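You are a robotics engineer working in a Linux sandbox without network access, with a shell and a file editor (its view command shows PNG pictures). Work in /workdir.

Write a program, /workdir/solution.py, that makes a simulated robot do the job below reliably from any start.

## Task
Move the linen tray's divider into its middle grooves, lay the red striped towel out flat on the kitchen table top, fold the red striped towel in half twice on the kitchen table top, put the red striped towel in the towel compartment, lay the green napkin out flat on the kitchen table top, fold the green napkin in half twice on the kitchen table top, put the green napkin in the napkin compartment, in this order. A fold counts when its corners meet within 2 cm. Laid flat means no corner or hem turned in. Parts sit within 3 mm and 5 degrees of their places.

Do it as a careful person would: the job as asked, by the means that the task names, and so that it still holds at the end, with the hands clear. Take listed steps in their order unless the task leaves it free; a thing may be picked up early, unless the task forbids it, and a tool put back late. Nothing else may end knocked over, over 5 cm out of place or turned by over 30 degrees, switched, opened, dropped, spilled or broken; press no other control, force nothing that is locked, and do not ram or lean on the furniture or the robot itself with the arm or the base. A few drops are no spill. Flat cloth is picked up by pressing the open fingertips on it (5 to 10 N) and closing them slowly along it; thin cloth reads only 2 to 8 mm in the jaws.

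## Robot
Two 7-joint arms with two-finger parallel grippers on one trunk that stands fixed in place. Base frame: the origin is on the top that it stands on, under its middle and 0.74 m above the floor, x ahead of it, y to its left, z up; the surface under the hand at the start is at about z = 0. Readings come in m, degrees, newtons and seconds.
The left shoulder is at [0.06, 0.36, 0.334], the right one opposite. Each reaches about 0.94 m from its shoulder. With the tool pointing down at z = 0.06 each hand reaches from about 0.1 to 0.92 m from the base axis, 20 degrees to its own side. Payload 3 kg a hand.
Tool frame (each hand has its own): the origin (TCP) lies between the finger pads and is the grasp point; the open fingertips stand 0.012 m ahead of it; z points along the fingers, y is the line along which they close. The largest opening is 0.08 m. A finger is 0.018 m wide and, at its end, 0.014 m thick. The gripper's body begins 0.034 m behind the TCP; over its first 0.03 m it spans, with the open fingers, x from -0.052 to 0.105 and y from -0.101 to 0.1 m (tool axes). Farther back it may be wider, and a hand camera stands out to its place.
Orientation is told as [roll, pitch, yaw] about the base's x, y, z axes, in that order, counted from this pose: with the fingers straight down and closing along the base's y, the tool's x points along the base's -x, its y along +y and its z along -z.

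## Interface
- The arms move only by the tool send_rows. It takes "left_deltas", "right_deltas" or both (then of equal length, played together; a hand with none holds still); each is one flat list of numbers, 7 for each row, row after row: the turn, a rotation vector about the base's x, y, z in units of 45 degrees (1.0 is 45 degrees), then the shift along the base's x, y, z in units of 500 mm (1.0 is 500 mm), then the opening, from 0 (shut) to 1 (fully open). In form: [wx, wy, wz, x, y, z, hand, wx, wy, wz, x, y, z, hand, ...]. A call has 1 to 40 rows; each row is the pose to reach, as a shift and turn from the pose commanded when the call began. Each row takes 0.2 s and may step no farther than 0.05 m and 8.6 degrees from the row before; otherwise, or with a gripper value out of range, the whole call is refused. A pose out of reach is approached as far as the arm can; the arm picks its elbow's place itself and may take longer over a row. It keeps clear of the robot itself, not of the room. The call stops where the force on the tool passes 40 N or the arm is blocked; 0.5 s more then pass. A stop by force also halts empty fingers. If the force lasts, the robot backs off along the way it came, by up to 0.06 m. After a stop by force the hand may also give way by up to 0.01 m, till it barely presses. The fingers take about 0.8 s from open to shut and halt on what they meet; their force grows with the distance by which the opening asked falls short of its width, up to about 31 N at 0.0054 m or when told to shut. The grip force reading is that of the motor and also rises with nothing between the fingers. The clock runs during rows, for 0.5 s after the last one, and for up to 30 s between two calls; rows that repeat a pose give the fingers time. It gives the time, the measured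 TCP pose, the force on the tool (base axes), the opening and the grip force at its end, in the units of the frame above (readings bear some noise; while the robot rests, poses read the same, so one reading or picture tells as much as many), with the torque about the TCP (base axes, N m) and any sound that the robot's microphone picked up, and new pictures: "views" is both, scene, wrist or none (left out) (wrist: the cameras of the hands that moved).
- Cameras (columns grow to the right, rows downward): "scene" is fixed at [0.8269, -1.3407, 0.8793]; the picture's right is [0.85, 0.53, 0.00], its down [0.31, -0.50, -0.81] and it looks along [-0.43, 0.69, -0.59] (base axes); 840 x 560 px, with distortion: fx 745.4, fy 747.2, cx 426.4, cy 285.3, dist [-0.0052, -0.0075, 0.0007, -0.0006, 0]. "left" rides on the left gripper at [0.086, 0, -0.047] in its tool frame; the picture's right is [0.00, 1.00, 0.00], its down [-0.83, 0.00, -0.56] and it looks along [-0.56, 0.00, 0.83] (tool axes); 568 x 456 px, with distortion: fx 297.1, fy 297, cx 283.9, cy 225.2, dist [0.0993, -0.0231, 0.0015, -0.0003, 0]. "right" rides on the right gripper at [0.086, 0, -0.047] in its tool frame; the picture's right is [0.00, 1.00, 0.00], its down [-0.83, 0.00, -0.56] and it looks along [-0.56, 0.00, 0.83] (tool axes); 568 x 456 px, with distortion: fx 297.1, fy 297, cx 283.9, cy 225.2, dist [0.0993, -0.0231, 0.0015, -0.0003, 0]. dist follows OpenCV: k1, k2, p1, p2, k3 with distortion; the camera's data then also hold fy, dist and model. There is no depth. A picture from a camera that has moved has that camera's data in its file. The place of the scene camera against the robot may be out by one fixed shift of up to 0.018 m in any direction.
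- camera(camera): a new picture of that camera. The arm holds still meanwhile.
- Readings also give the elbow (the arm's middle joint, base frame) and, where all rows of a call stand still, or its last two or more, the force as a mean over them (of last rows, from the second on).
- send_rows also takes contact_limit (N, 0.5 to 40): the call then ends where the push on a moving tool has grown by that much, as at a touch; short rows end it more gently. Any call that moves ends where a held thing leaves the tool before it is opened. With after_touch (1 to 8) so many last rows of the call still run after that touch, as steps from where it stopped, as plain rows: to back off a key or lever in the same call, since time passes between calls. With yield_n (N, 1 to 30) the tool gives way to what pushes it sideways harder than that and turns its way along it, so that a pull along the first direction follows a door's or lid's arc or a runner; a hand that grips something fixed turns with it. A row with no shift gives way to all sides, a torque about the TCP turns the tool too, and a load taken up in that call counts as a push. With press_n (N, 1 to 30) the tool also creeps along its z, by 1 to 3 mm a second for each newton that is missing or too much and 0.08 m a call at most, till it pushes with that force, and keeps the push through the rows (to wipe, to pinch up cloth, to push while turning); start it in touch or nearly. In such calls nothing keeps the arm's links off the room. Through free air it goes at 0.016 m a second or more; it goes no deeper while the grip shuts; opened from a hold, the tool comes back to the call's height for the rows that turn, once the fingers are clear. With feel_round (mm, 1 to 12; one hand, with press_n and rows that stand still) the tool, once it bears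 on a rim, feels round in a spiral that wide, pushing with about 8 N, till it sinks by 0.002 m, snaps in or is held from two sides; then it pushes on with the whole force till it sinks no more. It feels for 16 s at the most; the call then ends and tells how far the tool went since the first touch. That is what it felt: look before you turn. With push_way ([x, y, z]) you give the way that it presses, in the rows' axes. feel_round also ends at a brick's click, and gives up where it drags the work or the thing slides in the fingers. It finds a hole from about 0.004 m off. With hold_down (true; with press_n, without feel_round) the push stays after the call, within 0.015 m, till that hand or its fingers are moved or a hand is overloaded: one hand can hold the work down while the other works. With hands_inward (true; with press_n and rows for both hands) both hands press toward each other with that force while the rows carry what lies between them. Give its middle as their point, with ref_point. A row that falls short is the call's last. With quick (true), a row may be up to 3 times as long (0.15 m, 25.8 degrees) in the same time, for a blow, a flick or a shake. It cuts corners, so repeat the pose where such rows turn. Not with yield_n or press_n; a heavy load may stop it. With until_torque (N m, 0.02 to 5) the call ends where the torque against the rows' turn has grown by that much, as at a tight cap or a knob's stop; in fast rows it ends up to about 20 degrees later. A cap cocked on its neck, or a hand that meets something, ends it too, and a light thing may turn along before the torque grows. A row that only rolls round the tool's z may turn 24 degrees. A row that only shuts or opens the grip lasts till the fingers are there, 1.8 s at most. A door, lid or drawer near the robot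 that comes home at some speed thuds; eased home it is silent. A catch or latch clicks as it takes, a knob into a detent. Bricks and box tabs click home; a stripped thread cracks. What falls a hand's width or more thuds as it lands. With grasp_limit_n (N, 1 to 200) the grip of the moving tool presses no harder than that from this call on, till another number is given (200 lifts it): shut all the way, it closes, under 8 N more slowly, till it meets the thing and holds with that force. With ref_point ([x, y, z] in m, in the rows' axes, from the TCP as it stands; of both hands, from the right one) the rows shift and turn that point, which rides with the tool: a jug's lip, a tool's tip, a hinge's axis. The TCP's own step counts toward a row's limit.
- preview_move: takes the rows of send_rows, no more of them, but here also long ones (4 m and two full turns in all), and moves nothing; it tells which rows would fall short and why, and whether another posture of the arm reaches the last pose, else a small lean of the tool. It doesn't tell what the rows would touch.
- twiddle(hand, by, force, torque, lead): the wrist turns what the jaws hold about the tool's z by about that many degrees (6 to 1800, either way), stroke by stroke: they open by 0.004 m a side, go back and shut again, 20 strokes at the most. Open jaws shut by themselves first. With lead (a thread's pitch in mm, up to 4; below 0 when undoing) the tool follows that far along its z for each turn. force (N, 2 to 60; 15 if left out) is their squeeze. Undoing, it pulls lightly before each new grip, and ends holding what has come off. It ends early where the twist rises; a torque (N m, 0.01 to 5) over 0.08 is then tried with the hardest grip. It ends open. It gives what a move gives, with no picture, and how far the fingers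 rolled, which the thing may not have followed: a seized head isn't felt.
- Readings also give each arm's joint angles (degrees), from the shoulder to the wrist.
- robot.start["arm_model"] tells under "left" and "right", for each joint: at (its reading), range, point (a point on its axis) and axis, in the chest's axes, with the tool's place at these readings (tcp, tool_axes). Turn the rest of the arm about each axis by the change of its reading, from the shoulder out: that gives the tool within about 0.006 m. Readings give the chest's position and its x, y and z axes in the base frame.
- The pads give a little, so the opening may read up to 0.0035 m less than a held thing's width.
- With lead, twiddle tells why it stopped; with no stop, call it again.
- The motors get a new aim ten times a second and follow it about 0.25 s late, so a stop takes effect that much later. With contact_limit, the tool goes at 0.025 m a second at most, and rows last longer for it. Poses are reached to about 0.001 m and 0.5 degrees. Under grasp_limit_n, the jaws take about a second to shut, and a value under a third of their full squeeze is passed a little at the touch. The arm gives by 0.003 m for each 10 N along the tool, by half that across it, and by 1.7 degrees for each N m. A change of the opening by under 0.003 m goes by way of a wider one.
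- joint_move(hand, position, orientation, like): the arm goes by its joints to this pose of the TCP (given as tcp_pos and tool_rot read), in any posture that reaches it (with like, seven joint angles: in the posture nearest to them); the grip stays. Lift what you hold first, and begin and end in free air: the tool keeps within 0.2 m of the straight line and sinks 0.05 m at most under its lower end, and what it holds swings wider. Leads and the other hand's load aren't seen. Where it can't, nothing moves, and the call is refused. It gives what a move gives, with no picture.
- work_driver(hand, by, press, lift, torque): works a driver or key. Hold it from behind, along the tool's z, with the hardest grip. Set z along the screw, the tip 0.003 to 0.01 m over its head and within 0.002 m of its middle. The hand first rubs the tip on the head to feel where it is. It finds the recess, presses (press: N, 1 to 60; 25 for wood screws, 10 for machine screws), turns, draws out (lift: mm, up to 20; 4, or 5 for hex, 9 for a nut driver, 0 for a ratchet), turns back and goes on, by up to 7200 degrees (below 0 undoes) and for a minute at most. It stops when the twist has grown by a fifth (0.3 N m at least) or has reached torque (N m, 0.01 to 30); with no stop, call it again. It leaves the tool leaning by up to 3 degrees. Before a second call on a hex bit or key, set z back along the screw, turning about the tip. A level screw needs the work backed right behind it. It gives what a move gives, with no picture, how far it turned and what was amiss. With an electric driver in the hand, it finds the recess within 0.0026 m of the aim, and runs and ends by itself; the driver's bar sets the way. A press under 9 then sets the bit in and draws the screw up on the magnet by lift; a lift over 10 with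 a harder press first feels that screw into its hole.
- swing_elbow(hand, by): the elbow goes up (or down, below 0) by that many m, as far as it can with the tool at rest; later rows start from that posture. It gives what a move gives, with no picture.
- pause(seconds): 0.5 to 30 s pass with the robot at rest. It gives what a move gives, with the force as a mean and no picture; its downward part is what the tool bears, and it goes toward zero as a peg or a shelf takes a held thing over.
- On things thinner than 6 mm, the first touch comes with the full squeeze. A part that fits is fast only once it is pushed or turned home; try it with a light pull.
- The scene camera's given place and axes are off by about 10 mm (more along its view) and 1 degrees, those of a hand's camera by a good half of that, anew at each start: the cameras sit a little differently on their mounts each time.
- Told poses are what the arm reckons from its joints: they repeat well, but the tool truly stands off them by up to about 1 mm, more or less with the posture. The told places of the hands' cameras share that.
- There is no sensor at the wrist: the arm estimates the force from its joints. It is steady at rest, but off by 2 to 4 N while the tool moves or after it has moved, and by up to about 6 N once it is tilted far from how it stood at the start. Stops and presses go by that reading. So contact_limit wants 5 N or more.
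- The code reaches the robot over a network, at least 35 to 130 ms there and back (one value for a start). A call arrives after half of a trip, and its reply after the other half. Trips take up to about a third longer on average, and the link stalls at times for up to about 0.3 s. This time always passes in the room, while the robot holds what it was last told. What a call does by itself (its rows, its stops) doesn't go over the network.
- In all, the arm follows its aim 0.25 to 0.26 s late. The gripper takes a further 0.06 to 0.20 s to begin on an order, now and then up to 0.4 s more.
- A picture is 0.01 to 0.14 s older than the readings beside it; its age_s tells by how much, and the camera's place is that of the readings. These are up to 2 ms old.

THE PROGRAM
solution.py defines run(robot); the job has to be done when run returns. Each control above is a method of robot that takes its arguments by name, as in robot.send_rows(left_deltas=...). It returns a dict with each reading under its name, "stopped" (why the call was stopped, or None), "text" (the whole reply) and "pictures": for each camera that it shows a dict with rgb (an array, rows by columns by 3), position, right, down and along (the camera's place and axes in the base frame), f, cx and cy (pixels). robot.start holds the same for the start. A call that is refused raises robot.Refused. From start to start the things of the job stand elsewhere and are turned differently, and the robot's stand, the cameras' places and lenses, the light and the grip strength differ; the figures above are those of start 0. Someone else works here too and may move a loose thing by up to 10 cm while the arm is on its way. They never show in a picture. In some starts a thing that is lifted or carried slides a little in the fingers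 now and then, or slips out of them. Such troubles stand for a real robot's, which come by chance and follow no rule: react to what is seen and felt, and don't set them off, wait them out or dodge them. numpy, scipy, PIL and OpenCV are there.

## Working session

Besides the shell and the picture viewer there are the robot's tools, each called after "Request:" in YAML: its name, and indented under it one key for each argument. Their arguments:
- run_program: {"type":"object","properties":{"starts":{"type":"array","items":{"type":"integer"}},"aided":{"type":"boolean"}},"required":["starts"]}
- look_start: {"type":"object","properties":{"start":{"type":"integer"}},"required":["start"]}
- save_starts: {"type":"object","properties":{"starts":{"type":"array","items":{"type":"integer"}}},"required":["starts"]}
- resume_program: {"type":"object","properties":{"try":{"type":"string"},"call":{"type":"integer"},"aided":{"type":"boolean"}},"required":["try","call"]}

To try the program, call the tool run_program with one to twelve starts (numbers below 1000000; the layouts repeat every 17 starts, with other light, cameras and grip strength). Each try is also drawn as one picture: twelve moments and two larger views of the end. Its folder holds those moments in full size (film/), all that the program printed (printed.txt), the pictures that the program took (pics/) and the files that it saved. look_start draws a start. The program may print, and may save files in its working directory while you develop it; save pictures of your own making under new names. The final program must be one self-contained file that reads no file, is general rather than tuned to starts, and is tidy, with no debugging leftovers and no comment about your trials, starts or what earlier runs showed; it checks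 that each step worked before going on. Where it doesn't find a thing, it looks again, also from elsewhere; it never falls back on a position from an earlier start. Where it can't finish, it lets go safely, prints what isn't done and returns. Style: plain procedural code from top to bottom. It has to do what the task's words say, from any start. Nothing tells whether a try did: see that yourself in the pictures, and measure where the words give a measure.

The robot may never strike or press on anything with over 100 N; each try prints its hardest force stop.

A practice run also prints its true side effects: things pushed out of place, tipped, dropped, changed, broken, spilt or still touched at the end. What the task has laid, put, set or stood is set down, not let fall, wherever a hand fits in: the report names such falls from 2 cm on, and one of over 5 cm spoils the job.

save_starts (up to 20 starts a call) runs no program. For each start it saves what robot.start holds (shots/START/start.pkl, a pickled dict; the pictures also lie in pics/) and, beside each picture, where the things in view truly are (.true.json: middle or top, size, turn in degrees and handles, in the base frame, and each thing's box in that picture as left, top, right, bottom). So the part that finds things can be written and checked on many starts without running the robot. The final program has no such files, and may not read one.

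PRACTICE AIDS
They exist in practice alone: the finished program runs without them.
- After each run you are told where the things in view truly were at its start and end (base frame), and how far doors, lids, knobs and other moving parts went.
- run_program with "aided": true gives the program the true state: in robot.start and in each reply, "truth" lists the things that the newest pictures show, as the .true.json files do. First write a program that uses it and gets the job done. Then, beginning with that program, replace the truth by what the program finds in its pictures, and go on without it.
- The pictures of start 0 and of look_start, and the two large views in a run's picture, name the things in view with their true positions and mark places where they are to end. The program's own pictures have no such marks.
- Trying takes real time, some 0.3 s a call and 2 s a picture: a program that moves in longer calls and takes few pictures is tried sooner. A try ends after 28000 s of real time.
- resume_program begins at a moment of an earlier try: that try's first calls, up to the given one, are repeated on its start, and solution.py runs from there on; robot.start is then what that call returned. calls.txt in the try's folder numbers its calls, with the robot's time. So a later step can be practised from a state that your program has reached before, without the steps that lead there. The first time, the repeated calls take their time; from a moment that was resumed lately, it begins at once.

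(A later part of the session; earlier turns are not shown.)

```bash
cd /workdir && cat src/d_hands.py
```

```text
# ---------------------------------------------------------------- looking about

PARKED = {'left': way((0.46, 0.64, 0.30), -60, WIDE), 'right': way((0.48, -0.48, 0.30), 0, WIDE)}
BESIDE_BENCH = way((0.45, -0.15, 0.28), 90, WIDE)  # where the right hand waits between steps


def away_from_shoulder(hand, least):
    return SHOULDER[hand] + max(least, radius(hand, tcp(hand))) * toward(bearing(hand, tcp(hand)))


def rise(hands, z):
    if any(tcp(hand)[2] < z - 0.01 for hand in hands):
        move(**{hand: [way(at(away_from_shoulder(hand, 0.36), max(z, tcp(hand)[2])))] for hand in hands})


def station(**places):
    """Send the named hands to their waypoints and park the other, keeping over whatever is on the table."""
    ways = {hand: [places.get(hand, PARKED[hand])] for hand in HANDS}
    ways = {hand: w for hand, w in ways.items() if gap(w[0][0], tcp(hand)) > 0.003 or abs(w[0][1] - S['aim'][hand][0]) > 1}
    if ways:
        rise(ways, 0.16)
        move(**ways)
    for hand in ways:
        raise_elbow(hand, 35)


def view_of(hand, spot, height=0.40):
    r, direction = radius(hand, spot), bearing(hand, spot)
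    out = np.clip(r + 0.06, 0.38, 0.58)
    return viewpoint(at(SHOULDER[hand] + out * toward(direction), height), direction, max(0, heading([height, r + 0.06 - out])))


def box_round(p, half):
    return p[0] - half, p[0] + half, p[1] - half, p[1] + half


def bench():
    """The middle of the free table top that both hands reach."""
    return np.array([S['table']['front'] - 0.17, S['table']['left'] - 0.22])


def look_at(cloth, spot, tag):
    if gap(spot, bench()) < 0.13:
        hand, spot = 'left', bench()
        station(left=viewpoint(at(bench() + [0.085, -0.015], 0.46), 0, 0), right=BESIDE_BENCH)
    else:
        hand = 'left' if spot[1] > -0.25 else 'right'
        station(**{hand: view_of(hand, spot, 0.44 if hand == 'left' else 0.38)})
    return see_cloth(picture(hand, tag), cloth, box_round(spot, 0.33))


def find(cloth, tag='find'):
    """The cloth's outline as seen from above, wherever it lies on the table."""
    places = [(0.36, -0.68), bench(), (0.1, -0.7), (0.36, -0.35), S['tray']['middle'], (0.22, 0.1)]
    for spot in S['last seen'][cloth] + places:
        for _ in range(3):
            shape = look_at(cloth, spot, tag)
            if shape is None or shape['area'] < 0.004:
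                break
            if not shape['cut'] or gap(shape['middle'], spot) < 0.03:
                S['last seen'][cloth] = [shape['middle']]
                return shape
            spot = shape['middle']
    raise Trouble(f'the {cloth} is nowhere to be seen')


def survey():
    """Calibrate the hand cameras on the table's grain and measure the table."""
    views = {'left': [((0.42, 0.33, 0.40), -45, 0), ((0.42, 0.20, 0.26), 45, 20), ((0.45, 0.42, 0.22), -135, 30)],
             'right': [((0.40, -0.50, 0.42), -30, 0), ((0.42, -0.52, 0.28), 60, 25), ((0.45, -0.35, 0.25), -90, 30)]}
    boxes = {'left': (0.15, 0.62, 0.03, 0.55), 'right': (0.12, 0.62, -0.85, -0.22)}
    pics = {hand: [] for hand in HANDS}
    for k in range(3):
        station(**{hand: viewpoint(*views[hand][k]) for hand in HANDS})
        for hand in HANDS:
            pics[hand].append(picture(hand, 'cal'))
    for hand in HANDS:
        learn_wood(pics[hand][0], boxes[hand])
        S['mount'][hand] = mount_error(pics[hand], boxes[hand])
    over_bench = remount(pics['left'][0], S['mount']['left'])
    station(left=tray_view((0.35, -0.1)), right=view_of('right', (0.33, -0.68)))
    S['table'] = {'front': table_edge(over_bench, (0.45, 0.8, 0.15, 0.4), 0),
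                  'left': table_edge(over_bench, (0.25, 0.5, 0.4, 0.75), 1),
                  'right': table_edge(picture('right', 'edge'), (0.1, 0.55, -1.05, -0.7), 1)}
    log('table', S['table'], S['wood'])


# ---------------------------------------------------------------- the divider

DIVIDER_GRIP = 0.06  # the height at which the fingers take the standing divider
GROOVE_SEARCH = [(0, 0, 0), (0, 0, -0.5), (0, 0, 0.5), (-1.2, 0, 0), (1.2, 0, 0), (0, -1.5, 0), (0, 1.5, 0), (0, 0, -1), (0, 0, 1),
                 (-2.2, 0, 0), (2.2, 0, 0), (0, -3, 0), (0, 3, 0), (0, -5, 0), (0, 5, 0), (0, 0, 0)]  # mm along, mm across, degrees


def tray_view(spot):
    return viewpoint((spot[0], spot[1] + 0.03, 0.40), -90, 3)


def find_tray():
    """Measure the tray's place; returns the picture that shows it."""
    spots = [S['tray']['middle']] if 'tray' in S else []
    for spot in spots + [(0.35, -0.1), (0.35, 0.08), (0.3, -0.17)]:
        station(left=tray_view(spot))
        pic = picture('left', 'tray')
        tray = see_tray(pic)
        if tray:
            S['tray'] = tray
            return pic
    raise Trouble('the tray is nowhere to be seen')


def lower_divider(xy, lowest, step, limit):
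    """Lower the held divider; returns whether it got down without meeting anything."""
    why = play(plan({'left': [way(at(xy, lowest), lean=(0, 0))]}, step, 0), contact_limit=limit)
    log('lowered', lowest, st('left'))
    if not holding('left'):
        raise Trouble('the divider slipped out')
    return not why or tcp('left')[2] < lowest + 0.002


def level_divider(seated):
    """Press the divider, tilted in the fingers, level on the table; returns the hand's height with the divider home."""
    spot, high = bench() - [0.05, 0.08], seated + TRAY_RIM + 0.035
    go('left', *[way(at(p, z), lean=(0, 0)) for p, z in ((tcp('left'), high), (spot, high), (spot, seated + 0.025))], step=0.03)
    lower_divider(spot, seated - 0.025, 0.004, 16)
    seated = tcp('left')[2] + TRAY_FLOOR
    go('left', way(at(spot, seated + TRAY_RIM + 0.015), lean=(0, 0)), step=0.03)
    return seated


def seat_divider(tray, aim, yaw):
    """Lift the gripped divider over the rim and lower it into the grooves at aim, trying round about if it catches."""
    seated = tcp('left')[2]
    for along, sideways, turn in GROOVE_SEARCH:
        xy = aim + MM * (along * tray['along'] + sideways * across(tray['along']))
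        on_rim = seated + TRAY_RIM - TRAY_FLOOR
        go('left', way(at(tcp('left'), max(tcp('left')[2], on_rim + 0.012)), lean=(0, 0)), step=0.02)
        go('left', way(at(xy, on_rim + 0.012), yaw + turn, lean=(0, 0)), way(at(xy, on_rim + 0.006), lean=(0, 0)), step=0.02)
        if lower_divider(xy, on_rim - 0.008, 0.002, 6) and lower_divider(xy, seated - 0.001, 0.03, 14):
            log('SEAT', along, sideways, turn, 'yes')
            return
        log('SEAT', along, sideways, turn, 'no')
        seated = level_divider(seated)
    raise Trouble('the divider would not go into its grooves')


def move_divider(tray, rough):
    yaw = heading(tray['along']) - 90
    go('left', way(in_tray(tray, rough, 0.0, 0.15), yaw, 0.04, (0, 0)))
    exact = see_divider_edge(picture('left', 'div'), tray, rough)
    if exact is None or abs(exact - rough) > 0.006:
        raise Trouble('the divider is not where it was seen')
    go('left', way(in_tray(tray, exact, 0.0, DIVIDER_GRIP), lean=(0, 0)), step=0.03, ease=2)
    grip(['left'], 0)
    log('div grip', st('left'), S['now']['left_tool_rot'], yaw)
    if jaws('left') < 0.003:
        raise Trouble('the fingers missed the divider')
    seat_divider(tray, tcp('left')[:2] - exact * tray['along'], yaw)


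def set_divider():
    """Move the divider into the middle grooves and see that it stands there."""
    for attempt in range(6):
        pic = find_tray()
        rough = see_divider(pic, S['tray'])
        if rough is None:
            continue
        if attempt and abs(rough) < 0.008:
            S['half'] = read_labels(pic, S['tray'])
            return
        tray = see_grooves(pic, S['tray']) or S['tray']
        try:
            move_divider(tray, see_divider(pic, tray) or rough)
        except Trouble as trouble:
            log('TROUBLE', trouble)
            if holding('left'):
                lower_divider(tcp('left'), DIVIDER_GRIP - 0.01, 0.03, 6)
                raise
        finally:
            grip(['left'], 0.04)
    raise Trouble('the divider is not in its middle grooves')


# ---------------------------------------------------------------- taking hold of cloth

PINCH_Z = 0.014
PINCH = 0.05  # the opening from which a single layer is pinched up


def can_press(hand, p, yaw, lean):
    """Whether the hand has the reach and the room to press at a place, with its wrist bent enough to feel the push."""
    inward = np.degrees(np.asarray(lean) @ unit(leaning(bearing(hand, p), -1)))
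    bend = inward + 110 * (radius(hand, p) + 0.21 * np.sin(np.radians(inward)) - 0.355)
    return (abs(yaw - bearing(hand, p) + 45 * SIDE[hand]) < 160 and bend > 0 and reaches(hand, p, lean)
            and headroom(p, yaw, lean) > 0.004)


def level_lean(hand, p, yaw):
    """A lean that keeps both fingertips level and lets the hand press at a place; None if there is none."""
    leans = (leaning(yaw, degrees) for degrees in sorted(range(-39, 22, 3), key=abs))
    return next((lean for lean in leans if can_press(hand, p, yaw, lean)), None)


def pinch_at(hand, edge, inward, yaw=None):
    """The waypoint for pinching a cloth at a point of its edge, closing across it; None if out of reach."""
    p = at(edge + inward * (PINCH / 2 - 0.003), PINCH_Z)
    if not over_table(at(edge, 0), 0.002) or over_tray(p, 0.045):
        return None
    easiest = easy_yaw(hand, p, heading(inward) + 90, 180)
    for yaw in [easiest, easy_yaw(hand, p, easiest + 180)] if yaw is None else [easy_yaw(hand, p, yaw)]:
        lean = level_lean(hand, p, yaw)
        if lean is not None:
            return way(p, yaw, PINCH, lean)
    return None


def above(spot, height):
    return way(spot[0] + height * UP, spot[1], spot[3], spot[2])


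def still_there(hand, cloth, shape, p):
    """Whether the cloth under the hand still lies as it was seen."""
    pic = picture(hand, 'hover')
    points = grid(box_round(p, 0.07), 0.002)[::2, ::2]
    rgb, seen = redraw(pic, points)
    before, now = lookup(shape, shape['mask'], points[..., :2]), dyed(pic, cloth, *colours(rgb))
    gone, come = morph(before, cv2.MORPH_ERODE, 5) & seen, ~morph(before, cv2.MORPH_DILATE, 10) & seen
    log('still there', now[gone].mean() if gone.any() else None, now[come].mean() if come.any() else None)
    return (not gone.any() or now[gone].mean() > 0.4) and (not come.any() or now[come].mean() < 0.3)


def approach(cloth, shape, spots):
    """Bring the open hands just over their spots, making sure on the way that the cloth has not been moved."""
    rise(spots, 0.1)
    move(**{hand: [way(at(spot[0], max(0.12, tcp(hand)[2] - 0.12)), spot[1], spot[3]), above(spot, 0.086)] for hand, spot in spots.items()})
    if not all(still_there(hand, cloth, shape, spot[0]) for hand, spot in spots.items()):
        raise Trouble(f'the {cloth} has been moved')
    move(step=0.03, **{hand: [above(spot, 0.022)] for hand, spot in spots.items()})


def squeeze_fully(hand):
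    """Shut the jaws afresh if they do not hold with their full force."""
    for _ in range(2):
        if holding(hand) and squeeze(hand) < 15:
            play({hand: [here(hand, jaws(hand) + 0.003), here(hand, 0), here(hand, 0)]})
            log('RESHUT', st(hand))


def touch_down(spots):
    """Lower the fingertips until they barely touch the cloth."""
    ways = {}
    for hand, spot in spots.items():
        upward = np.abs(tool_axes(*spot[1:3])[2])
        ways[hand] = [above(spot, 0.009 * upward[0] + (spot[3] / 2 + 0.007) * upward[1] + 0.0005)]
    play(plan(ways, 0.006, 2))


def press_shut(spots, force=8, rows=6, slide=0.0, tilt=0.0):
    """Press the open fingertips on the cloth and close them along it, shifting by slide and leaning by tilt meanwhile."""
    touch_down(spots)
    for _ in range(3):
        closing = {}
        for hand, spot in spots.items():
            p, yaw, lean, _ = here(hand)
            left = min(jaws(hand) / spot[3], 1)
            shares = left * np.array([0, 0, *np.linspace(0, 1, rows + 1), 1])
            closing[hand] = [(p + share * slide, yaw, lean + share * tilt, (left - share) * spot[3]) for share in shares]
        if not play(closing, press_n=force):
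            break
    grip(spots, 0)
    for hand in spots:
        squeeze_fully(hand)
        log('PINCH', 'ok' if holding(hand) else 'MISS', st(hand))


def pinch(cloth, shape, **spots):
    """Pinch the cloth up at a spot for each named hand. The hands stay down."""
    approach(cloth, shape, spots)
    press_shut(spots)
    return all(holding(hand) for hand in spots)


def lift_off(hands, height):
    """Raise the hands, keeping their lean where the reach allows it."""
    ups = {hand: (tcp(hand) + height * UP, S['aim'][hand][1]) for hand in hands}
    move(step=0.02, **{hand: [way(p, lean=lean if reaches(hand, p, lean) else None)] for hand, (p, lean) in ups.items()})


def let_go(hands, opening=PINCH):
    play({hand: [here(hand, opening)] * 2 for hand in hands})
    lift_off(hands, 0.05)


def pull_taut(least, most):
    """Draw the left hand away from the right until the cloth between them is taut; returns a span just short of that."""
    direction = unit(tcp('left') - tcp('right'))
    go('left', way(tcp('right') + least * direction, lean=S['aim']['left'][1]), step=0.02)
    before = np.array(S['now']['right_contact_force'])
    log('taut from', least, st('left'), st('right'))
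    for limit in (6, 7, 8):
        why = play(plan({'left': [way(tcp('right') + most * direction, lean=S['aim']['left'][1])]}, 0.02, 0), contact_limit=limit)
        pull = (np.array(S['now']['right_contact_force']) - before) @ direction
        log('TAUT', gap(tcp('left'), tcp('right')), pull, st('left'), st('right'))
        if not why or pull > 1.5:
            break
    if not (holding('left') and holding('right')):
        raise Trouble('the cloth slipped out')
    return gap(tcp('left'), tcp('right')) - 0.006
```

```bash
cd /workdir && cat src/f_fold.py src/z_dev.py; cat dev/exp/e2.py; cat dev/mk.py
```

```text
# ---------------------------------------------------------------- folding and putting away

CREASE_INSET = 0.015  # how far from a crease's end a hand takes it
TILT = 8  # hands that work abreast lean toward each other, so that their wrists keep apart
BOTH_LAYERS = 0.0032  # the least that the jaws read on four thicknesses of cloth


def folds_shown(shape, cloth):
    """0 for a cloth that lies flat and square to the table, 1 or 2 for one neatly folded so often, else None."""
    fit, (length, depth) = rectangle_of(shape), SIZE[cloth]
    log('RECT', fit['quad'], fit['missing'], fit['stray'], fit['length'], fit['depth'], shape['area'], truth(cloth))
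    if shape['cut'] or fit['missing'].max() > 0.012 or fit['stray'] > 0.012 or not over_table(fit['quad'], -0.004).all():
        return None
    sizes = [(length, depth), (length / 2, depth), (length / 2, depth / 2)]
    misfits = np.array(sizes) - [fit['length'], fit['depth']]
    return next((folds for folds, misfit in enumerate(misfits) if misfit.min() > -0.012 and misfit.max() < 0.009 + 0.003 * folds), None)


def abreast(middle, direction, span, z):
    """Waypoints for both hands on either side of a middle, leaning toward each other, and toward the robot where they must."""
    ways = {}
    for hand, yaw in (('right', direction), ('left', direction - 180)):
        p, leans = at(middle - span / 2 * toward(yaw), z), [leaning(yaw, TILT) + leaning(180, degrees) for degrees in range(0, 25, 2)]
        ways[hand] = way(p, yaw, None, next((lean for lean in leans if reaches(hand, p, lean)), leans[0]))
    return ways


def spots_abreast(right, left, opening):
    """The pinches at both ends of a line, closing across it; None if they are out of reach."""
    ways = abreast((right + left) / 2, wrap(heading(left - right)), gap(right, left) - 2 * CREASE_INSET, PINCH_Z)
    ways = {hand: (*w[:3], opening) for hand, w in ways.items()}
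    return ways if all(can_press(hand, *w[:3]) and over_table(w[0], 0.008) for hand, w in ways.items()) else None


def crease_spots(shape, folds):
    """The pinches at both ends of the next crease: the first one runs along x, the second along y."""
    quad = np.roll(rectangle_of(shape)['quad'], 1 - folds, 0)
    right, left = (quad[0] + quad[1]) / 2, (quad[2] + quad[3]) / 2
    along = unit(left - right)
    shift = -D['bias'][folds] * across(along)
    return spots_abreast(right + shift + folds * D['inset'] * along, left + shift, D['two'][0] if folds else PINCH)


def get_both_layers(spot):
    """Repeat the right hand's pinch at the open edge of a folded cloth, farther in and harder, until it holds both layers."""
    for attempt in range(3):
        picture('right', 'two'); log('TWO', jaws('right'), jaws('left'), truth(D['cloth'])[0])
        if jaws('right') > BOTH_LAYERS:
            return
        p, yaw, lean, _ = here('right')
        play({'right': [(at(p, 0.0135), yaw, lean, share * spot[3]) for share in (0.25, 0.5, 0.75, 1, 1)]})
        go('right', above(spot, 0.012), step=0.015)
        spot = way(spot[0] + at(0.004 * toward(yaw), 0), yaw, min(spot[3] + 0.012, WIDE), lean)
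        go('right', above(spot, 0.012))
        press_shut({'right': spot}, 14)
    if jaws('right') < BOTH_LAYERS:
        raise Trouble('the fingers do not get both layers')


def held_crease():
    """The middle, the direction and the length of the crease between the hands."""
    right, left = tcp('right')[:2], tcp('left')[:2]
    return (right + left) / 2, wrap(heading(left - right)), gap(right, left)


def check_hold(cloth):
    if not all(holding(hand) for hand in HANDS):
        raise Trouble(f'the {cloth} is not in both hands')


def leave_crease():
    """Open both hands a little and take them away, the left one first."""
    play({hand: [here(hand, D['open'])] * 2 for hand in HANDS})
    move(step=0.015, **{hand: [way(tcp(hand) + 0.035 * UP, lean=S['aim'][hand][1])] for hand in HANDS})
    part_hands()


def part_hands():
    go('left', way(tcp('left') + [0.01, 0.08, 0.1], lean=S['aim']['left'][1]))


def fold(cloth, shape, folds):
    """Lift the cloth by both ends of its middle line, so that its halves fall together, and draw it down on the table again.

    The first fold is drawn leftward, grazing the table at first; the second in over the table's front edge.
    """
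    spots = crease_spots(shape, folds)
    approach(cloth, shape, spots)
    press_shut(spots, *(D['two'][1:] if folds else ()))
    if folds:
        get_both_layers(spots['right'])
    check_hold(cloth)
    middle, direction, span = held_crease()
    half, front, rim = SIZE[cloth][folds] / 2, S['table']['front'], S['tray']['middle'][1] + TRAY_WIDTH / 2
    if folds:
        y, out = rim + 0.135 + span / 2, front + 0.038
        lifted = [((max(middle[0], front - 0.15), y - 0.01), half + 0.03), ((out, y - 0.015), half + 0.03)]
        laid = [((out, y - 0.015), half - 0.055), ((front - 0.05, y), 0.07), ((front - 0.12, y), 0.04), ((front - 0.02 - half, y), D['low'] + 0.004)]
    else:
        x, end = front - 0.015 - CREASE_INSET - span / 2, rim + 0.114 + half
        lifted = [((x, middle[1] - 0.05), half - 0.02), ((x, middle[1] - 0.1), half + 0.03), ((x, rim + 0.025), half + 0.025)]
        laid = [((x, rim + 0.04), half + 0.004), ((x, rim + 0.11), half - 0.012), ((x, rim + 0.15), half - 0.035), ((x, end - 0.035), 0.04), ((x, end), D['low'])]
    S['last seen'][cloth] = [bench()]
    together(abreast(middle, direction, span, 0.05), *[abreast(p, 90 * folds, span, z) for p, z in lifted], step=0.025, ease=3)
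    rest(0.5)
    picture('left', 'hung'); log('FOLD hung', st('left'), st('right'), truth(cloth)[0])
    check_hold(cloth)
    together(*[abreast(p, 90 * folds, span, z) for p, z in laid], step=0.02)
    picture('left', 'laid'); log('FOLD laid', st('left'), st('right'), truth(cloth)[0])
    leave_crease()


def carry_spots(shape):
    """The pinches at both ends of the second crease, with the near fingers beside the cloth."""
    quad = rectangle_of(shape)['quad']
    along = unit(quad[3] - quad[0])
    opening = D['plow'][0]
    right, left = quad[[0, 3]] - (opening / 2 - 0.008) * across(along)
    spots = spots_abreast(right + D['inset'] * along, left, opening)
    if spots and D['plow'][1]: spots['right'] = way(spots['right'][0], spots['right'][1], opening, spots['right'][2] + leaning(0, D['plow'][1]))
    return spots


def put_away(cloth, shape):
    """Take the folded cloth by its crease and draw it into its compartment over that one's far side."""
    if 'half' not in S: set_divider()
    find_tray()
    station(left=view_of('left', bench(), 0.3))
    spots, tray, far = carry_spots(shape), S['tray'], S['half'][cloth] > 0
    approach(cloth, shape, spots)
    inward = -across(unit(spots['left'][0] - spots['right'][0]))
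    press_shut(spots, 8, 5, at(inward * (spots['left'][3] / 2 - 0.002), 0), leaning(heading(inward), D['plow'][2]))
    picture('left', 'plow'); log('PLOW', jaws('left'), jaws('right'), truth(cloth)[0])
    if min(jaws(hand) for hand in HANDS) < 0.0028:
        raise Trouble('a pinch missed')
    middle, direction, span = held_crease()
    length = SIZE[cloth][1] / 2
    side, top, low = (TRAY_LENGTH / 2, TRAY_RIM, 0.054) if far else (0.0, DIVIDER_TOP, 0.046)
    sideways = 0.0 if far else TRAY_WIDTH / 2 - TRAY_WALL - 0.015 - CREASE_INSET - span / 2
    path = [(0.02, length + 0.11), (0.02, length + top - 0.035), (-0.06, length + top - 0.055), (-0.125, top + 0.015), (-0.165, low)]
    path = [abreast(in_tray(tray, side + along, sideways, 0.0)[:2], heading(tray['along']) + 90, span, z) for along, z in path]
    S['last seen'][cloth] = [tray['middle']]
    together(abreast(middle + 0.01 * inward, direction, span, 0.05), abreast(middle + 0.06 * inward, 90, span, length + 0.11), path[0], step=0.028, ease=3)
    rest(0.5)
    picture('left', 'carry'); log('CARRY', st('left'), st('right'), truth(cloth)[0])
    check_hold(cloth)
    together(*path[1:], step=0.018)
    picture('left', 'put'); log('PUT', st('left'), st('right'), truth(cloth)[0])
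    play({hand: [here(hand, 0.018)] * 2 for hand in HANDS})
    together({hand: way(tcp(hand) + 0.03 * UP, lean=S['aim'][hand][1]) for hand in HANDS}, path[2], step=0.025)
    part_hands()


def stowed(cloth):
    """Whether the cloth lies neatly folded in its compartment."""
    pic = find_tray()
    middle = in_tray(S['tray'], S['half'][cloth] * 0.103, 0.0, 0.0)
    shape = see_cloth(pic, cloth, box_round(middle, 0.15), TRAY_FLOOR + 0.005)
    log('STOWED', truth(cloth))
    return shape is not None and (folds_shown(shape, cloth) == 2 or D['lenient'])


def spread(cloth, shape, tries):
    """The next step toward laying the cloth flat; returns how often it has now been laid since it was a heap."""
    slides = slide_spots(shape, cloth) if not S['slid'] else None
    S['slid'] = bool(slides)
    if slides:
        slide_back(cloth, shape, slides)
        return tries
    hem = open_hem(shape, cloth) if tries < 5 and shape['area'] > 0.6 * np.prod(SIZE[cloth]) else None
    if not hem:
        unfurl(cloth, shape)
        return 0
    if not pinch(cloth, shape, **hem[0]):
        raise Trouble('a pinch missed')
    (lay_outward if hem[1] else draw_in)(cloth)
    return tries + 1


def do_cloth(cloth):
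    """Look at the cloth and do its next step, until it lies in its compartment. A spoilt step is done afresh."""
    S.update({'tried': [], 'held far hem': False, 'slid': False})
    folded = laid = 0
    for attempt in range(40):
        if S['now']['clock'] > D['until']: return
        try:
            shape = find(cloth)
            folds = folds_shown(shape, cloth)
            log('STATE', folds, folded, laid, truth(cloth)[1])
            folds = dev_lenient(shape, cloth, folds, folded, laid)
            if folds == folded == 2 and carry_spots(shape):
                put_away(cloth, shape)
                if stowed(cloth):
                    return
            elif folds in (0, 1) and folds <= folded and crease_spots(shape, folds):
                folded, laid = folds + 1, 0
                fold(cloth, shape, folds)
            else:
                folded = 0
                laid = spread(cloth, shape, laid)
        except Trouble as trouble:
            log('TROUBLE', trouble, st('left'), st('right'))
            laid += 1
            recover(cloth)
    raise Trouble(f'the {cloth} is not folded and put away')


def recover(cloth):
    for attempt in range(3):
        try:
            return set_down(cloth)
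        except Trouble as trouble:
            log('TROUBLE in set_down', trouble, st('left'), st('right'))
    grip(HANDS, PINCH)


def run(robot):
    S.update({'robot': robot, 'now': {k: v for k, v in robot.start.items() if k != 'pictures'}, 'aim': {}, 'wood': {},
              'mount': {hand: np.zeros(6) for hand in HANDS}, 'last seen': {'towel': [], 'napkin': []}})
    for hand in HANDS:
        read_aim(hand, 0, WIDE)
    dev_start(robot)
    try:
        survey()
        find_tray()
        if D['dry']: return dev_dry()
        do_cloth(D['cloth'])
        D['cloth'] = 'towel' if D['cloth'] == 'napkin' else 'napkin'
        do_cloth(D['cloth'])
    except Exception:
        log(traceback.format_exc())


import time, pickle, traceback
D = {'t0': time.time(), 'n': 0, 'calls': 0, 'truth': None, 'lane': 0}
def log(*a):
    def plain(x):
        if isinstance(x, (np.ndarray, float, np.floating)): return np.round(x, 4).tolist()
        if isinstance(x, (list, tuple)): return [plain(y) for y in x]
        if isinstance(x, dict): return {k: plain(y) for k, y in x.items()}
        return x
    t = ' '.join(str(plain(x)) for x in a)
    if D.get('quiet'): return
    with open('log.txt', 'a') as f: f.write(f"[{time.time()-D['t0']:.0f}s {S['now']['clock']:.1f} c{D['calls']}] {t}\n")
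def st(h):
    L = S['now']
    return f"{h[0].upper()} {np.round(L[h+'_tcp_pos'],3).tolist()} {[int(x) for x in L[h+'_tool_rot']]} F{[int(x) for x in L[h+'_contact_force']]} w{L[h+'_gripper_width']} g{L[h+'_grasp_force']:.0f} q{[int(x) for x in L[h+'_joint angles']]}"
def dev_call(reply):
    D['calls'] += 1
    if S['now']['clock'] > D['until'] + 45: raise SystemError('dev clock cap')
    if reply.get('truth'): D['truth'] = reply['truth']
def dev_save(pic, tag):
    D['n'] += 1
    png = cv2.imencode('.png', pic['rgb'][:, :, ::-1])[1]
    keep = {k: v for k, v in S.items() if k not in ('robot', 'now')}
    pickle.dump({'pic': {**pic, 'rgb': None}, 'png': png, 'truth': D['truth'], 'S': keep, 'calls': D['calls'],
                 'now': {k: v for k, v in S['now'].items() if k not in ('arm_model', 'truth')}}, open(f"s{D['n']:03d}_{pic['hand']}_{tag}.pkl", 'wb'))
def truth(cloth):
    for t in D['truth'] or []:
        if cloth in t['name'] and 'own_corners' in t: return np.array(t['own_corners']), t['lies_open']
    return np.zeros((4, 3)), None
LAYOUTS = [0.3734, 0.3442, 0.3581, 0.4321, 0.4224, 0.4454, 0.4293, 0.3984, 0.3761, 0.4456, 0.3932, 0.3126, 0.3457, 0.4309, 0.3882, 0.3931, 0.3596]
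LAYOUTZ = [0.3248, 0.306, 0.3199, 0.3388, 0.314, 0.3119, 0.3562, 0.2675, 0.283, 0.3378, 0.2905, 0.3486, 0.3541, 0.3414, 0.2712, 0.261, 0.2641]
D.update(cloth='towel', plow=(0.04, 0, 0), lenient=True, until=540, slide=6, dry=False, bias=(0.002, 0.0015), inset=0.008, two=(0.05, 8, 6), open=0.02, low=0.02)
def layout(robot):
    p = robot.start['right_tcp_pos']
    return int(np.argmin(np.hypot(np.array(LAYOUTS) - p[0], np.array(LAYOUTZ) - p[2])))
def dev_lenient(shape, cloth, folds, folded, laid):
    if folds is not None or not D['lenient']: return folds
    fit, (L, W) = rectangle_of(shape), SIZE[cloth]
    size = [(L, W), (L / 2, W), (L / 2, W / 2)][folded]
    near = np.abs(np.array(size) - [fit['length'], fit['depth']]).max() < 0.04 and fit['missing'].max() < 0.04 and over_table(fit['quad'], -0.01).all()
    if near and (folded or laid >= 3 or (laid >= 1 and S['now']['clock'] > 300)):
        log('LENIENT', folded)
        return folded
def dev_start(robot):
    k = layout(robot); j = k // 2
    D.update(lane=k, cloth=['towel', 'napkin'][k % 2], two=[(0.05, 8, 6), (0.06, 10, 7), (0.05, 16, 6)][j % 3], open=[0.02, 0.05][j in (1, 4)],
             low=[0.02, 0.032][j in (2, 5)], plow=[(0.04, 0, 0), (0.04, 0, -12), (0.04, 7, 0), (0.03, 0, -6), (0.04, 0, 0), (0.04, 0, -12)][(j + 3 * (k % 2)) % 6])
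    log('lane', {x: D[x] for x in ('lane', 'cloth', 'two', 'open', 'low', 'plow')})
def dev_rect(x0, x1, y0, y1):
    q = np.array([(x0, y0), (x1, y0), (x1, y1), (x0, y1)])
    return {'outline': evenly(np.concatenate([a + np.linspace(0, 1, 200)[:, None] * (b - a) for a, b in zip(q, np.roll(q, -1, 0))]))}
def dev_dry():
    g = globals(); cloth = D['cloth']; L, W = SIZE[cloth]; y = middle_line(cloth); part = D['lane'] // 2
    g.update(holding=lambda h: S['aim'][h][2] == 0, still_there=lambda *a: True, squeeze_fully=lambda h: None, get_both_layers=lambda s: None,
             picture=(lambda f: lambda h, t='': f(h, t) if t in ('tray', 'div') else None)(picture))
    look = lambda: station(left=viewpoint(at(bench() + [0.085, -0.015], 0.46), 0, 0), right=BESIDE_BENCH)
    look()
    if part == 0: fold(cloth, dev_rect(0.603 - W, 0.603, y - L / 2, y + L / 2), 0)
    if part == 1: fold(cloth, dev_rect(0.593 - W, 0.593, 0.155, 0.155 + L / 2), 1)
    if part == 2:
        S['half'] = {'towel': 1, 'napkin': -1}; g.update(jaws=lambda h: max(S['now'][h + '_gripper_width'], 0.003)); g.update(find_tray=lambda: None)
        put_away(cloth, dev_rect(0.585 - W / 2, 0.585, 0.153, 0.153 + L / 2))
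    look(); log('DONE')

def T(tag, hand='right'):
    picture(hand, tag); c = truth(D['cloth'])[0]
    log(tag.upper(), 'R', jaws('right'), tcp('right'), 'L', jaws('left'), tcp('left'), (np.round((c - D['c0']) * 1000)).astype(int).tolist())
def run(robot):
    dev_resume(robot); cloth = D['cloth'] = 'towel'
    try:
        shape = find(cloth); D['c0'] = truth(cloth)[0]; log(D['c0'])
        quad = rectangle_of(shape)['quad']; right, left = (quad[0] + quad[1]) / 2, (quad[2] + quad[3]) / 2
        along = unit(left - right); shift = -0.0015 * across(along); right, left = right + shift, left + shift
        spots = spots_abreast(right, left + 0.006 * along, 0.05); yaw = spots['right'][1]
        lean = leaning(yaw, 8)
        first = way(at(left - 0.008 * along, PINCH_Z), yaw, 0.05, lean)
        move(left=[way((0.46, 0.56, 0.2), -90, 0.05)], right=[way(at(first[0], 0.12), yaw, 0.05, lean)])
        go('right', above(first, 0.022), step=0.03)
        touch_down({'right': first})
        play({'right': [here('right', w) for w in [0.05, 0.05, *np.linspace(0.05, 0.01, 6), 0.01]]}, press_n=10); T('one')
        z = tcp('right')[2] + 0.0025
        go('right', way(at(tcp('right'), z + 0.004), lean=lean)); 
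        go('right', way(at(tcp('right'), z), opening=0.045, lean=lean), way(at(tcp('right'), z + 0.003), lean=lean), way(at((left + right) / 2, z + 0.003), lean=lean), step=0.025); T('open')
        go('right', way(at((left + right) / 2, z), lean=lean))
        play({'right': [here('right', w) for w in [*np.linspace(0.045, 0.008, 5), 0.008]]}); T('mid')
        go('right', way(opening=0.045), way(opening=0.045), way(at(tcp('right'), z + 0.003), lean=lean), way(at(spots['right'][0], z + 0.003), lean=lean), step=0.025); T('end')
        go('left', above(spots['left'], 0.08), above(spots['left'], 0.03))
        move(step=0.015, **{h: [way(at(spots[h][0], z), lean=spots[h][2])] for h in HANDS})
        play({h: [here(h, w) for w in [*np.linspace(0.045, 0, 5), 0]] for h in HANDS}); grip(HANDS, 0); T('two'); T('two', 'left')
        middle, direction, span = held_crease()
        half, front, rim = SIZE[cloth][1] / 2, S['table']['front'], S['tray']['middle'][1] + TRAY_WIDTH / 2
        y, out = rim + 0.135 + span / 2, front + 0.038
        lifted = [((max(middle[0], front - 0.15), y - 0.01), half + 0.03), ((out, y - 0.015), half + 0.03)]
        laid = [((out, y - 0.015), half - 0.055), ((front - 0.05, y), 0.07), ((front - 0.1, y), 0.045), ((front + 0.02 - half, y), 0.034)]
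        together(abreast(middle, direction, span, 0.05), *[abreast(p, 90, span, z) for p, z in lifted], step=0.025, ease=3)
        rest(0.5); D['c0'] = 0; T('hung')
        together(*[abreast(p, 90, span, z) for p, z in laid], step=0.02); T('laid')
        leave_crease()
        shape = find(cloth); log(folds_shown(shape, cloth))
    except Exception:
        log(traceback.format_exc())
# mk.py EXP RUN START CALL : build solution.py = src + embedded state + experiment
import sys,glob,pickle,numpy as np
exp,run,start,call=sys.argv[1],int(sys.argv[2]),sys.argv[3],int(sys.argv[4])
best=None
for f in sorted(glob.glob(f'/workdir/runs/{run:03d}_start{start}/s*.pkl')):
    d=pickle.load(open(f,'rb'))
    if d['calls']<=call: best=d;bf=f
print(bf,best['calls'])
src=''.join(open(f).read() for f in sorted(glob.glob('/workdir/src/[a-z]_*.py')))
src+=f'''
def dev_resume(robot):
    S.update(pickle.loads({pickle.dumps(best['S'])!r}))
    S.update(robot=robot, now={{k: v for k, v in robot.start.items() if k != 'pictures'}})
    D['until'] = 1e5
'''
open('/workdir/solution.py','w').write(src+open(f'/workdir/dev/exp/{exp}.py').read())
```

```bash
cd /workdir && cat src/e_spread.py
```

```text
# ---------------------------------------------------------------- laying a cloth out

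SIZE = {'towel': (0.43, 0.315), 'napkin': (0.322, 0.322)}
INSET = 0.02  # how far from an edge's end a hand takes it


def hem_beside(shape, index, side, distance):
    """The outline's point at a distance from one of its points, the way into the cloth there, and how crooked it is."""
    line = shape['outline']
    steps = side * np.arange(int(distance / MM) - 25, int(distance / MM) + 16)
    middle, direction, scatter = line_through(line[(index + steps) % len(line)])
    stray = abs((line[index] - middle) @ across(direction))
    return line[(index + steps[25]) % len(line)], side * across(direction), scatter / 0.002 + stray / 0.012


def corner_grips(corners):
    """Ways to take a cloth by a corner, each as its flaw, the point of the edge and the way into the cloth."""
    return [(corner['flaw'], corner['at'], unit(corner['back'] + corner['ahead'])) for corner in corners]


def grips_beside(shape, corners):
    """Ways to take a cloth a little beside a corner."""
    beside = [(corner['flaw'], *hem_beside(shape, corner['index'], side, 0.055)) for corner in corners for side in (-1, 1)]
    return [(flaw + crooked - 1.5, edge, inward) for flaw, edge, inward, crooked in beside]


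def outer_grips(shape, centre):
    """Ways to take a cloth anywhere on its outline, the farther from a centre the better."""
    grips = []
    for index in range(0, len(shape['outline']), 15):
        edge, inward, crooked = hem_beside(shape, index, 1, 0.025)
        if not lookup(shape, shape['unseen'], edge):
            grips.append((gap(edge, centre), edge, inward))
    farthest = max([distance for distance, _, _ in grips], default=0)
    return [(6 + 50 * (farthest - distance), edge, inward) for distance, edge, inward in grips]


def best_grip(hands, grips):
    """The hand and the pinch for the best of the grips that is in reach and has not been tried in vain."""
    for flaw, edge, inward in sorted(grips, key=lambda g: g[0]):
        for hand in hands:
            spot = pinch_at(hand, edge, inward, heading(inward) - 90) if hand == 'left' else None
            spot = spot or pinch_at(hand, edge, inward)
            if spot and all(gap(spot[0], old) > 0.015 for old in S['tried']):
                log('edge spot', flaw, hand, spot[0], spot[1])
                return hand, spot
    return None, None


def pick_up(hand, cloth, shape, spot):
    """Pinch the cloth and raise it a little; returns whether it holds."""
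    S['tried'].append(spot[0])
    if pinch(cloth, shape, **{hand: spot}):
        go(hand, way(tcp(hand) + 0.04 * UP), step=0.015)
        squeeze_fully(hand)
    if not holding(hand):
        let_go([hand])
    return holding(hand)


def lookout(hand):
    """From where a hand watches the cloth hang from the other one."""
    return viewpoint(at(bench() + [0.02, -0.05 + 0.4 * SIDE[hand]], 0.42), -90 * SIDE[hand], 62)


def hang_up(hand, cloth):
    """Lift the cloth by one hand and bring it over the bench; returns how far down it hangs."""
    other, height = OTHER[hand], np.hypot(*SIZE[cloth]) + 0.08
    go(other, lookout(other))
    out = away_from_shoulder(hand, 0.42)
    path = [way(at(out, 0.25)), way(at(out, height))]
    if out[1] < -0.25 and hand == 'right':
        path = [way(at(out, 0.25)), way((0.40, -0.6, height - 0.03), 0), way((0.46, -0.25, height), 30)]
    S['last seen'][cloth] = [bench()]
    go(hand, *path, way(at(bench() + [0.02, -0.05], height), -60 * SIDE[hand]), ease=5)
    squeeze_fully(hand)
    rest(1.0)
    lowest = hanging_end(picture(other, 'rough'), cloth, tcp(hand))
    log('HANG', lowest and height - lowest, st(hand), truth(cloth)[0])
    if not holding(hand):
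        raise Trouble(f'the {cloth} slipped out')
    return 0.2 if lowest is None else height - lowest


def take_far_end(hand, cloth, length, keep):
    """Lower the hanging cloth onto the bench, drawing it toward the hand's own side; the other hand pinches its far end."""
    side, other = SIDE[hand], OTHER[hand]
    x, y = bench() + [0.02, -0.035 - (0.055 if keep else 0.095) * side]
    path = [(-0.03, length + 0.03), (0.07, length - 0.04)]
    path += [(0.34, max(length - 0.26, 0.13))] if keep else [(0.22, max(length - 0.17, 0.03)), (0.235, 0.025)]
    go(hand, *[way((x, y + side * ahead, z)) for ahead, z in path], step=0.03, ease=3)
    near_end = tcp(hand)[:2]
    if not keep:
        let_go([hand])
        go(hand, way(at(near_end, 0.15)), lookout(hand))
    S['tried'] = []
    for attempt in range(3):
        go(other, viewpoint((x - 0.02, y - side * 0.14, 0.32), 75 * side, 25))
        shape = see_cloth(picture(other, 'trail'), cloth, (x - 0.2, x + 0.2, *sorted([y - side * 0.2, y + side * 0.22])))
        if shape is None or keep != holding(hand):
            break
        far = np.min(side * shape['outline'][:, 1]) + 0.05
        corners = [c for c in shape['corners'] if side * c['at'][1] < far]
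        grips = corner_grips(corners) + outer_grips(shape, near_end)
        if keep and other == 'right' and cloth == 'napkin':
            grips += grips_beside(shape, corners)
        _, spot = best_grip([other], [g for g in grips if not keep or gap(g[1], near_end) > 0.22])
        if spot and pick_up(other, cloth, shape, spot):
            return
    raise Trouble(f'the far end of the {cloth} could not be taken')


def take_both_ends(hand, cloth):
    """Pass the cloth from hand to hand, each taking its lowest tip, until they hold it by opposite corners."""
    for turn in range(6):
        length = hang_up(hand, cloth)
        share = length / np.hypot(*SIZE[cloth])
        keep = share > (0.88 if cloth == 'towel' and not turn else 0.78) - 0.02 * turn
        take_far_end(hand, cloth, length, keep)
        if keep:
            return
        hand = OTHER[hand]
    raise Trouble(f'the {cloth} does not hang freely')


def pair(right, direction, span, z):
    """Waypoints for both hands, the left one a span from the right, with their cameras on the outside."""
    return {'right': way(at(right, z), direction), 'left': way(at(right + span * toward(direction), z), direction - 180)}


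def together(*pairs, **options):
    move(**{hand: [p[hand] for p in pairs] for hand in HANDS}, **options)


def lay_diagonal(cloth):
    """Stretch the cloth between the hands and draw it in over the table's front edge; the right hand lets go."""
    front, diagonal = S['table']['front'], np.hypot(*SIZE[cloth])
    span = max(min(gap(tcp('left'), tcp('right')), 0.7 * diagonal) - 0.02, 0.24)
    together(pair(np.array([front - 0.13, 0.1]), 90, span, 0.30), ease=3)
    span = pull_taut(span, diagonal + 0.02) - 0.005
    direction = 70 if cloth == 'towel' else 62
    end = np.array([front - 0.36, S['table']['left'] - 0.38])
    together(*[pair(np.array([front + 0.05, end[1] - 0.05]), 90, span, z) for z in (0.30, 0.09)], ease=3)
    laid = pair(end, direction, span, 0.05)
    together(laid, step=0.028)
    move(right=[way(at(end, 0.02))], left=[way(laid['left'][0] - 0.02 * UP, lean=leaning(direction - 180, 12))])
    let_go(['right'])
    return end


def take_next_corner(cloth, dropped):
    """The right hand takes the corner that lies a long hem away from the one in the left hand."""
    length = SIZE[cloth][0]
    for attempt in range(3):
        go('right', way(at(tcp('right'), 0.15)), viewpoint(at(bench() - [0.13, 0.14], 0.42), 0, 22))
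        shape = see_cloth(picture('right', 'diag'), cloth, box_round(bench(), 0.3))
        if shape is None or not holding('left'):
            break
        diagonal = unit(tcp('left')[:2] - dropped)
        held, choices = tcp('left')[:2] + 0.02 * diagonal, []
        for corner in shape['corners']:
            to_held, misfit = unit(held - corner['at']), abs(gap(held, corner['at']) / length - 0.98)
            along, side = sorted([corner['back'], corner['ahead']], key=lambda edge: -edge @ to_held)
            inward = unit(side - (side @ along) * along)
            spot = pinch_at('right', corner['at'] + INSET * along, inward, heading(inward) + 90 * np.sign(across(inward) @ along))
            log('  corner', corner['at'], corner['flaw'], misfit, along @ to_held, (corner['at'] - held) @ across(diagonal), bool(spot))
            if spot and misfit < 0.25 and abs((corner['at'] - held) @ across(diagonal)) > 0.1 and gap(spot[0][:2], tcp('left')[:2]) > 0.2:
                choices.append((corner['flaw'] + 15 * misfit + 5 * (1 - along @ to_held), spot))
        flaw, spot = min(choices, key=lambda choice: choice[0], default=(np.inf, None))
        log('NEXT', flaw, truth(cloth))
        if flaw > 6:
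            break
        if pinch(cloth, shape, right=spot):
            return
        let_go(['right'])
    raise Trouble(f'no second corner of the {cloth} could be taken')


def straight_edges(shape, least):
    """The straight stretches of the outline that are at least so long, counterclockwise, each as its two ends."""
    line = shape['outline']
    ends = cv2.approxPolyDP((line / MM).astype(np.float32), 11, True)[:, 0] * MM
    ends = np.sort([np.argmin(np.linalg.norm(line - p, axis=1)) for p in ends])
    edges = []
    for k, first in enumerate(ends):
        for skip in (1, 2):
            points = np.roll(line, -first, 0)[:(ends[(k + skip) % len(ends)] - first) % len(line) + 1]
            if gap(points[0], points[-1]) > least and line_through(points)[2] < 0.007:
                edges.append(points)
    return edges


def open_hem(shape, cloth):
    """The pinches near both ends of the best long hem that lies open to view and in reach, and whether it is the far one."""
    stripes = stripe_directions(shape) if cloth == 'towel' else None
    hems = []
    for points in straight_edges(shape, 0.7 * SIZE[cloth][0]):
        _, along, scatter = line_through(points)
        far, share = along[1] > 0, gap(points[0], points[-1]) / SIZE[cloth][0]
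        flaw, spots = scatter / 0.004 + 8 * abs(share - 1) + 3 * (far == S['held far hem']), {}
        if cloth == 'towel':
            flaw += 6 * np.mean(np.abs(wrap(lookup(shape, stripes, points + 0.035 * across(along)) - heading(along), 180)) > 25)
        for hand, run in zip(('right', 'left') if far else ('left', 'right'), (points, points[::-1])):
            corner = min([c['flaw'] for c in shape['corners'] if gap(c['at'], run[0]) < 0.015] + [2.0])
            edge = run[np.argmax(np.linalg.norm(run - run[0], axis=1) > (INSET if corner < 1.5 else 1.5 * INSET))]
            spots[hand] = pinch_at(hand, edge, across(along), heading(along) - 180 * (far == (hand == 'left')))
            flaw += corner
        log('  hem', points[[0, -1]], far, share, flaw, [bool(s) for s in spots.values()])
        if abs(along[1]) > 0.42 and share < 1.1 and all(spots.values()) and gap(*[s[0] for s in spots.values()]) > 0.16 + 0.13 * abs(along[0]):
            hems.append((flaw, spots, far))
    flaw, spots, far = min(hems, key=lambda hem: hem[0], default=(np.inf, None, None))
    log('HEM', flaw, far, spots and [s[0] for s in spots.values()])
    return (spots, far) if flaw < 8 else None


def middle_line(cloth):
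    """The y of the middle of a cloth that is laid out on the bench."""
    return S['table']['left'] - max(SIZE[cloth][0] / 2 + 0.025, 0.21)


def hold_up(cloth):
    """Lift the cloth by both ends of a hem and pull that taut; returns the hands' waypoints for any x and z."""
    length, depth = SIZE[cloth]
    span = min(gap(tcp('left')[:2], tcp('right')[:2]), length - 2 * INSET) - 0.015
    S['last seen'][cloth] = [bench()]
    move(step=0.02, **{hand: [way(at(tcp(hand) + 0.008 * unit(tcp(OTHER[hand]) - tcp(hand)), 0.07))] for hand in HANDS})
    for hand in HANDS:
        squeeze_fully(hand)
    together(pair(np.array([S['table']['front'] - 0.16, middle_line(cloth) - span / 2]), 90, span, depth + 0.05), ease=3)
    span = pull_taut(span, length + 0.01)
    return lambda x, z: pair(np.array([x, middle_line(cloth) - span / 2]), 90, span, z)


def draw_in(cloth):
    """Lay the cloth that both hands hold by a hem by drawing it in over the table's front edge."""
    front, depth, hands_at = S['table']['front'], SIZE[cloth][1], hold_up(cloth)
    near = front + 0.02 - depth
    together(hands_at(front + 0.05, depth + 0.03), hands_at(front + 0.05, 0.08), ease=3)
    picture('right', 'hung'); log('hung', truth(cloth))
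    together(hands_at(front - 0.06, 0.06), hands_at(near + 0.03, 0.045), hands_at(near, 0.025), step=0.025)
    let_go(HANDS)
    S['held far hem'] = False


def lay_outward(cloth):
    """Lay the cloth held by its far hem away from the robot, letting go past the table's edge, where the pinch falls open."""
    front, depth, hands_at = S['table']['front'], SIZE[cloth][1], hold_up(cloth)
    end = front + 0.008
    together(hands_at(end - depth - 0.005, depth + 0.015), ease=4)
    rest(0.5)
    picture('right', 'out'); log('OUT', st('left'), truth(cloth))
    together(hands_at(end - depth + 0.06, depth - 0.03), hands_at(end - 0.02, 0.04), hands_at(end, 0.02), step=0.022)
    picture('right', 'edge'); log('edge', st('left'), st('right'), truth(cloth))
    let_go(HANDS)
    S['held far hem'] = True


def slide_spots(shape, cloth):
    """For an open cloth that hangs over the table's front edge: where each hand presses on it and how far it slides."""
    fit, (length, depth), front = rectangle_of(shape), SIZE[cloth], S['table']['front']
    right, _, _, left = quad = fit['quad']
    if over_table(quad, 0.001).all() or abs(gap(right, left) - length) > 0.035 or fit['missing'][[0, 3]].max() > 0.025 or fit['stray'] > 0.03:
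        return None
    along, inset, slides = unit(left - right), np.array([0.028, gap(right, left) / 2 - 0.06]), {}
    middle = (left + right) / 2
    goal = np.array([front - 0.012 - depth, np.clip(middle_line(cloth), middle[1] - 0.02, middle[1] + 0.02)])
    for hand, yaw, opening, lean in (('right', 90, 0.02, np.zeros(2)), ('left', 0, 0.05, leaning(180, 20))):
        p = middle - inset[0] * across(along) + SIDE[hand] * inset[1] * along
        q = goal + inset * [1, SIDE[hand]]
        lean = lean if hand == 'left' else least_lean(hand, at(min(p, q, key=lambda r: r[1]), PINCH_Z), yaw)
        slides[hand] = way(at(p, PINCH_Z), yaw, opening, lean), at(q - p, 0)
    return slides if all(shift[0] < 0.005 for _, shift in slides.values()) and abs(along[0]) < 0.3 else None


def slide_back(cloth, shape, slides):
    """Press the fingertips on the cloth behind its near hem and slide it fully onto the table."""
    spots = {hand: spot for hand, (spot, _) in slides.items()}
    approach(cloth, shape, spots)
    touch_down(spots)
    goals = {hand: tcp(hand) + shift for hand, (_, shift) in slides.items()}
    for _ in range(4):
        rows = int(max(gap(tcp(hand)[:2], goals[hand][:2]) for hand in HANDS) / 0.01) + 2
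        shares = np.r_[0, 0, np.linspace(0, 1, rows), 1]
        sliding = {hand: [(tcp(hand) + share * at(goals[hand] - tcp(hand), 0), *here(hand)[1:]) for share in shares] for hand in HANDS}
        if not play(sliding, press_n=D['slide'], push_way=[0, 0, -1]):
            break
    log('SLID', [s for _, s in slides.values()], st('left'), st('right'))
    lift_off(HANDS, 0.04)


def fetch(cloth, shape):
    """Bring a cloth that offers no edge to the right hand onto the bench, by a pinch anywhere on it."""
    depth = cv2.distanceTransform(shape['mask'].astype(np.uint8), cv2.DIST_L2, 5)[::12, ::12] * MM
    points = grid(shape['box'], PINCH_Z)[::12, ::12]
    for p in points[depth > 0.01][np.argsort(-depth[depth > 0.01])]:
        tray = S['tray']
        along, sideways = (p[:2] - tray['middle']) @ tray['along'], (p[:2] - tray['middle']) @ across(tray['along'])
        if over_tray(p, 0.045):
            p = p + (TRAY_FLOOR + 0.01) * UP
            if not (0.062 < abs(along) < 0.18 and abs(sideways) < 0.08):
                continue
        for hand in HANDS:
            for yaw in heading(tray['along']) + np.array([0, 180, 90, -90]):
                yaw = easy_yaw(hand, p, yaw)
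                if over_table(p, 0.03) and can_press(hand, p, yaw, (0, 0)) and all(gap(p, old) > 0.02 for old in S['tried']):
                    S['tried'].append(p)
                    log('FETCH', hand, p, yaw)
                    station(**{hand: way(at(p, 0.25), yaw, PINCH)})
                    if pinch(cloth, shape, **{hand: way(p, yaw, PINCH, (0, 0))}):
                        go(hand, way(tcp(hand) + 0.04 * UP), step=0.015)
                    set_down(cloth)
                    return
    S['tried'] = []


def unfurl(cloth, shape):
    """Take a heap up, find two neighbouring corners of it and lay it out by them."""
    hand, spot = best_grip(['right', 'left'] if shape['middle'][1] > -0.1 else ['right'],
                           corner_grips(shape['corners']) + outer_grips(shape, shape['middle']))
    if spot is None:
        return fetch(cloth, shape)
    if shape['middle'][1] > -0.25:
        station(**{OTHER[hand]: lookout(OTHER[hand]), hand: way(at(bench() + [0, 0.1 if hand == 'left' else -0.35], 0.26), spot[1], spot[3])})
    if pick_up(hand, cloth, shape, spot):
        take_both_ends(hand, cloth)
        S['tried'] = []
        take_next_corner(cloth, lay_diagonal(cloth))
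        draw_in(cloth)


def set_down(cloth):
    """Bring whatever the hands still hold down on the bench and open them."""
    holders = sorted((hand for hand in HANDS if holding(hand)), key=lambda hand: tcp(hand)[2])
    low = all(tcp(hand)[2] < 0.03 and over_table(tcp(hand), 0.01) and not over_tray(tcp(hand)) for hand in holders)
    carrier = None if low else holders[-1]
    idle = [hand for hand in HANDS if hand != carrier and S['aim'][hand][2] < 0.02]
    if idle:
        let_go(idle, 0.03)
    if not carrier and gap(tcp('left'), tcp('right')) < 0.25:
        part_hands()
    if carrier:
        rise([OTHER[carrier]], 0.2)
        go(OTHER[carrier], PARKED[OTHER[carrier]])
        S['last seen'][cloth] = [bench()]
        go(carrier, way(at(tcp(carrier), 0.25)), way(at(tcp(carrier), 0.55)), way(at(bench() + [0.02, 0.04], 0.55), -60 * SIDE[carrier]),
           way(at(bench() + [0.02, 0.04], 0.4)), way(at(bench() + [0, -0.12], 0.025)), ease=3)
        let_go([carrier])
```

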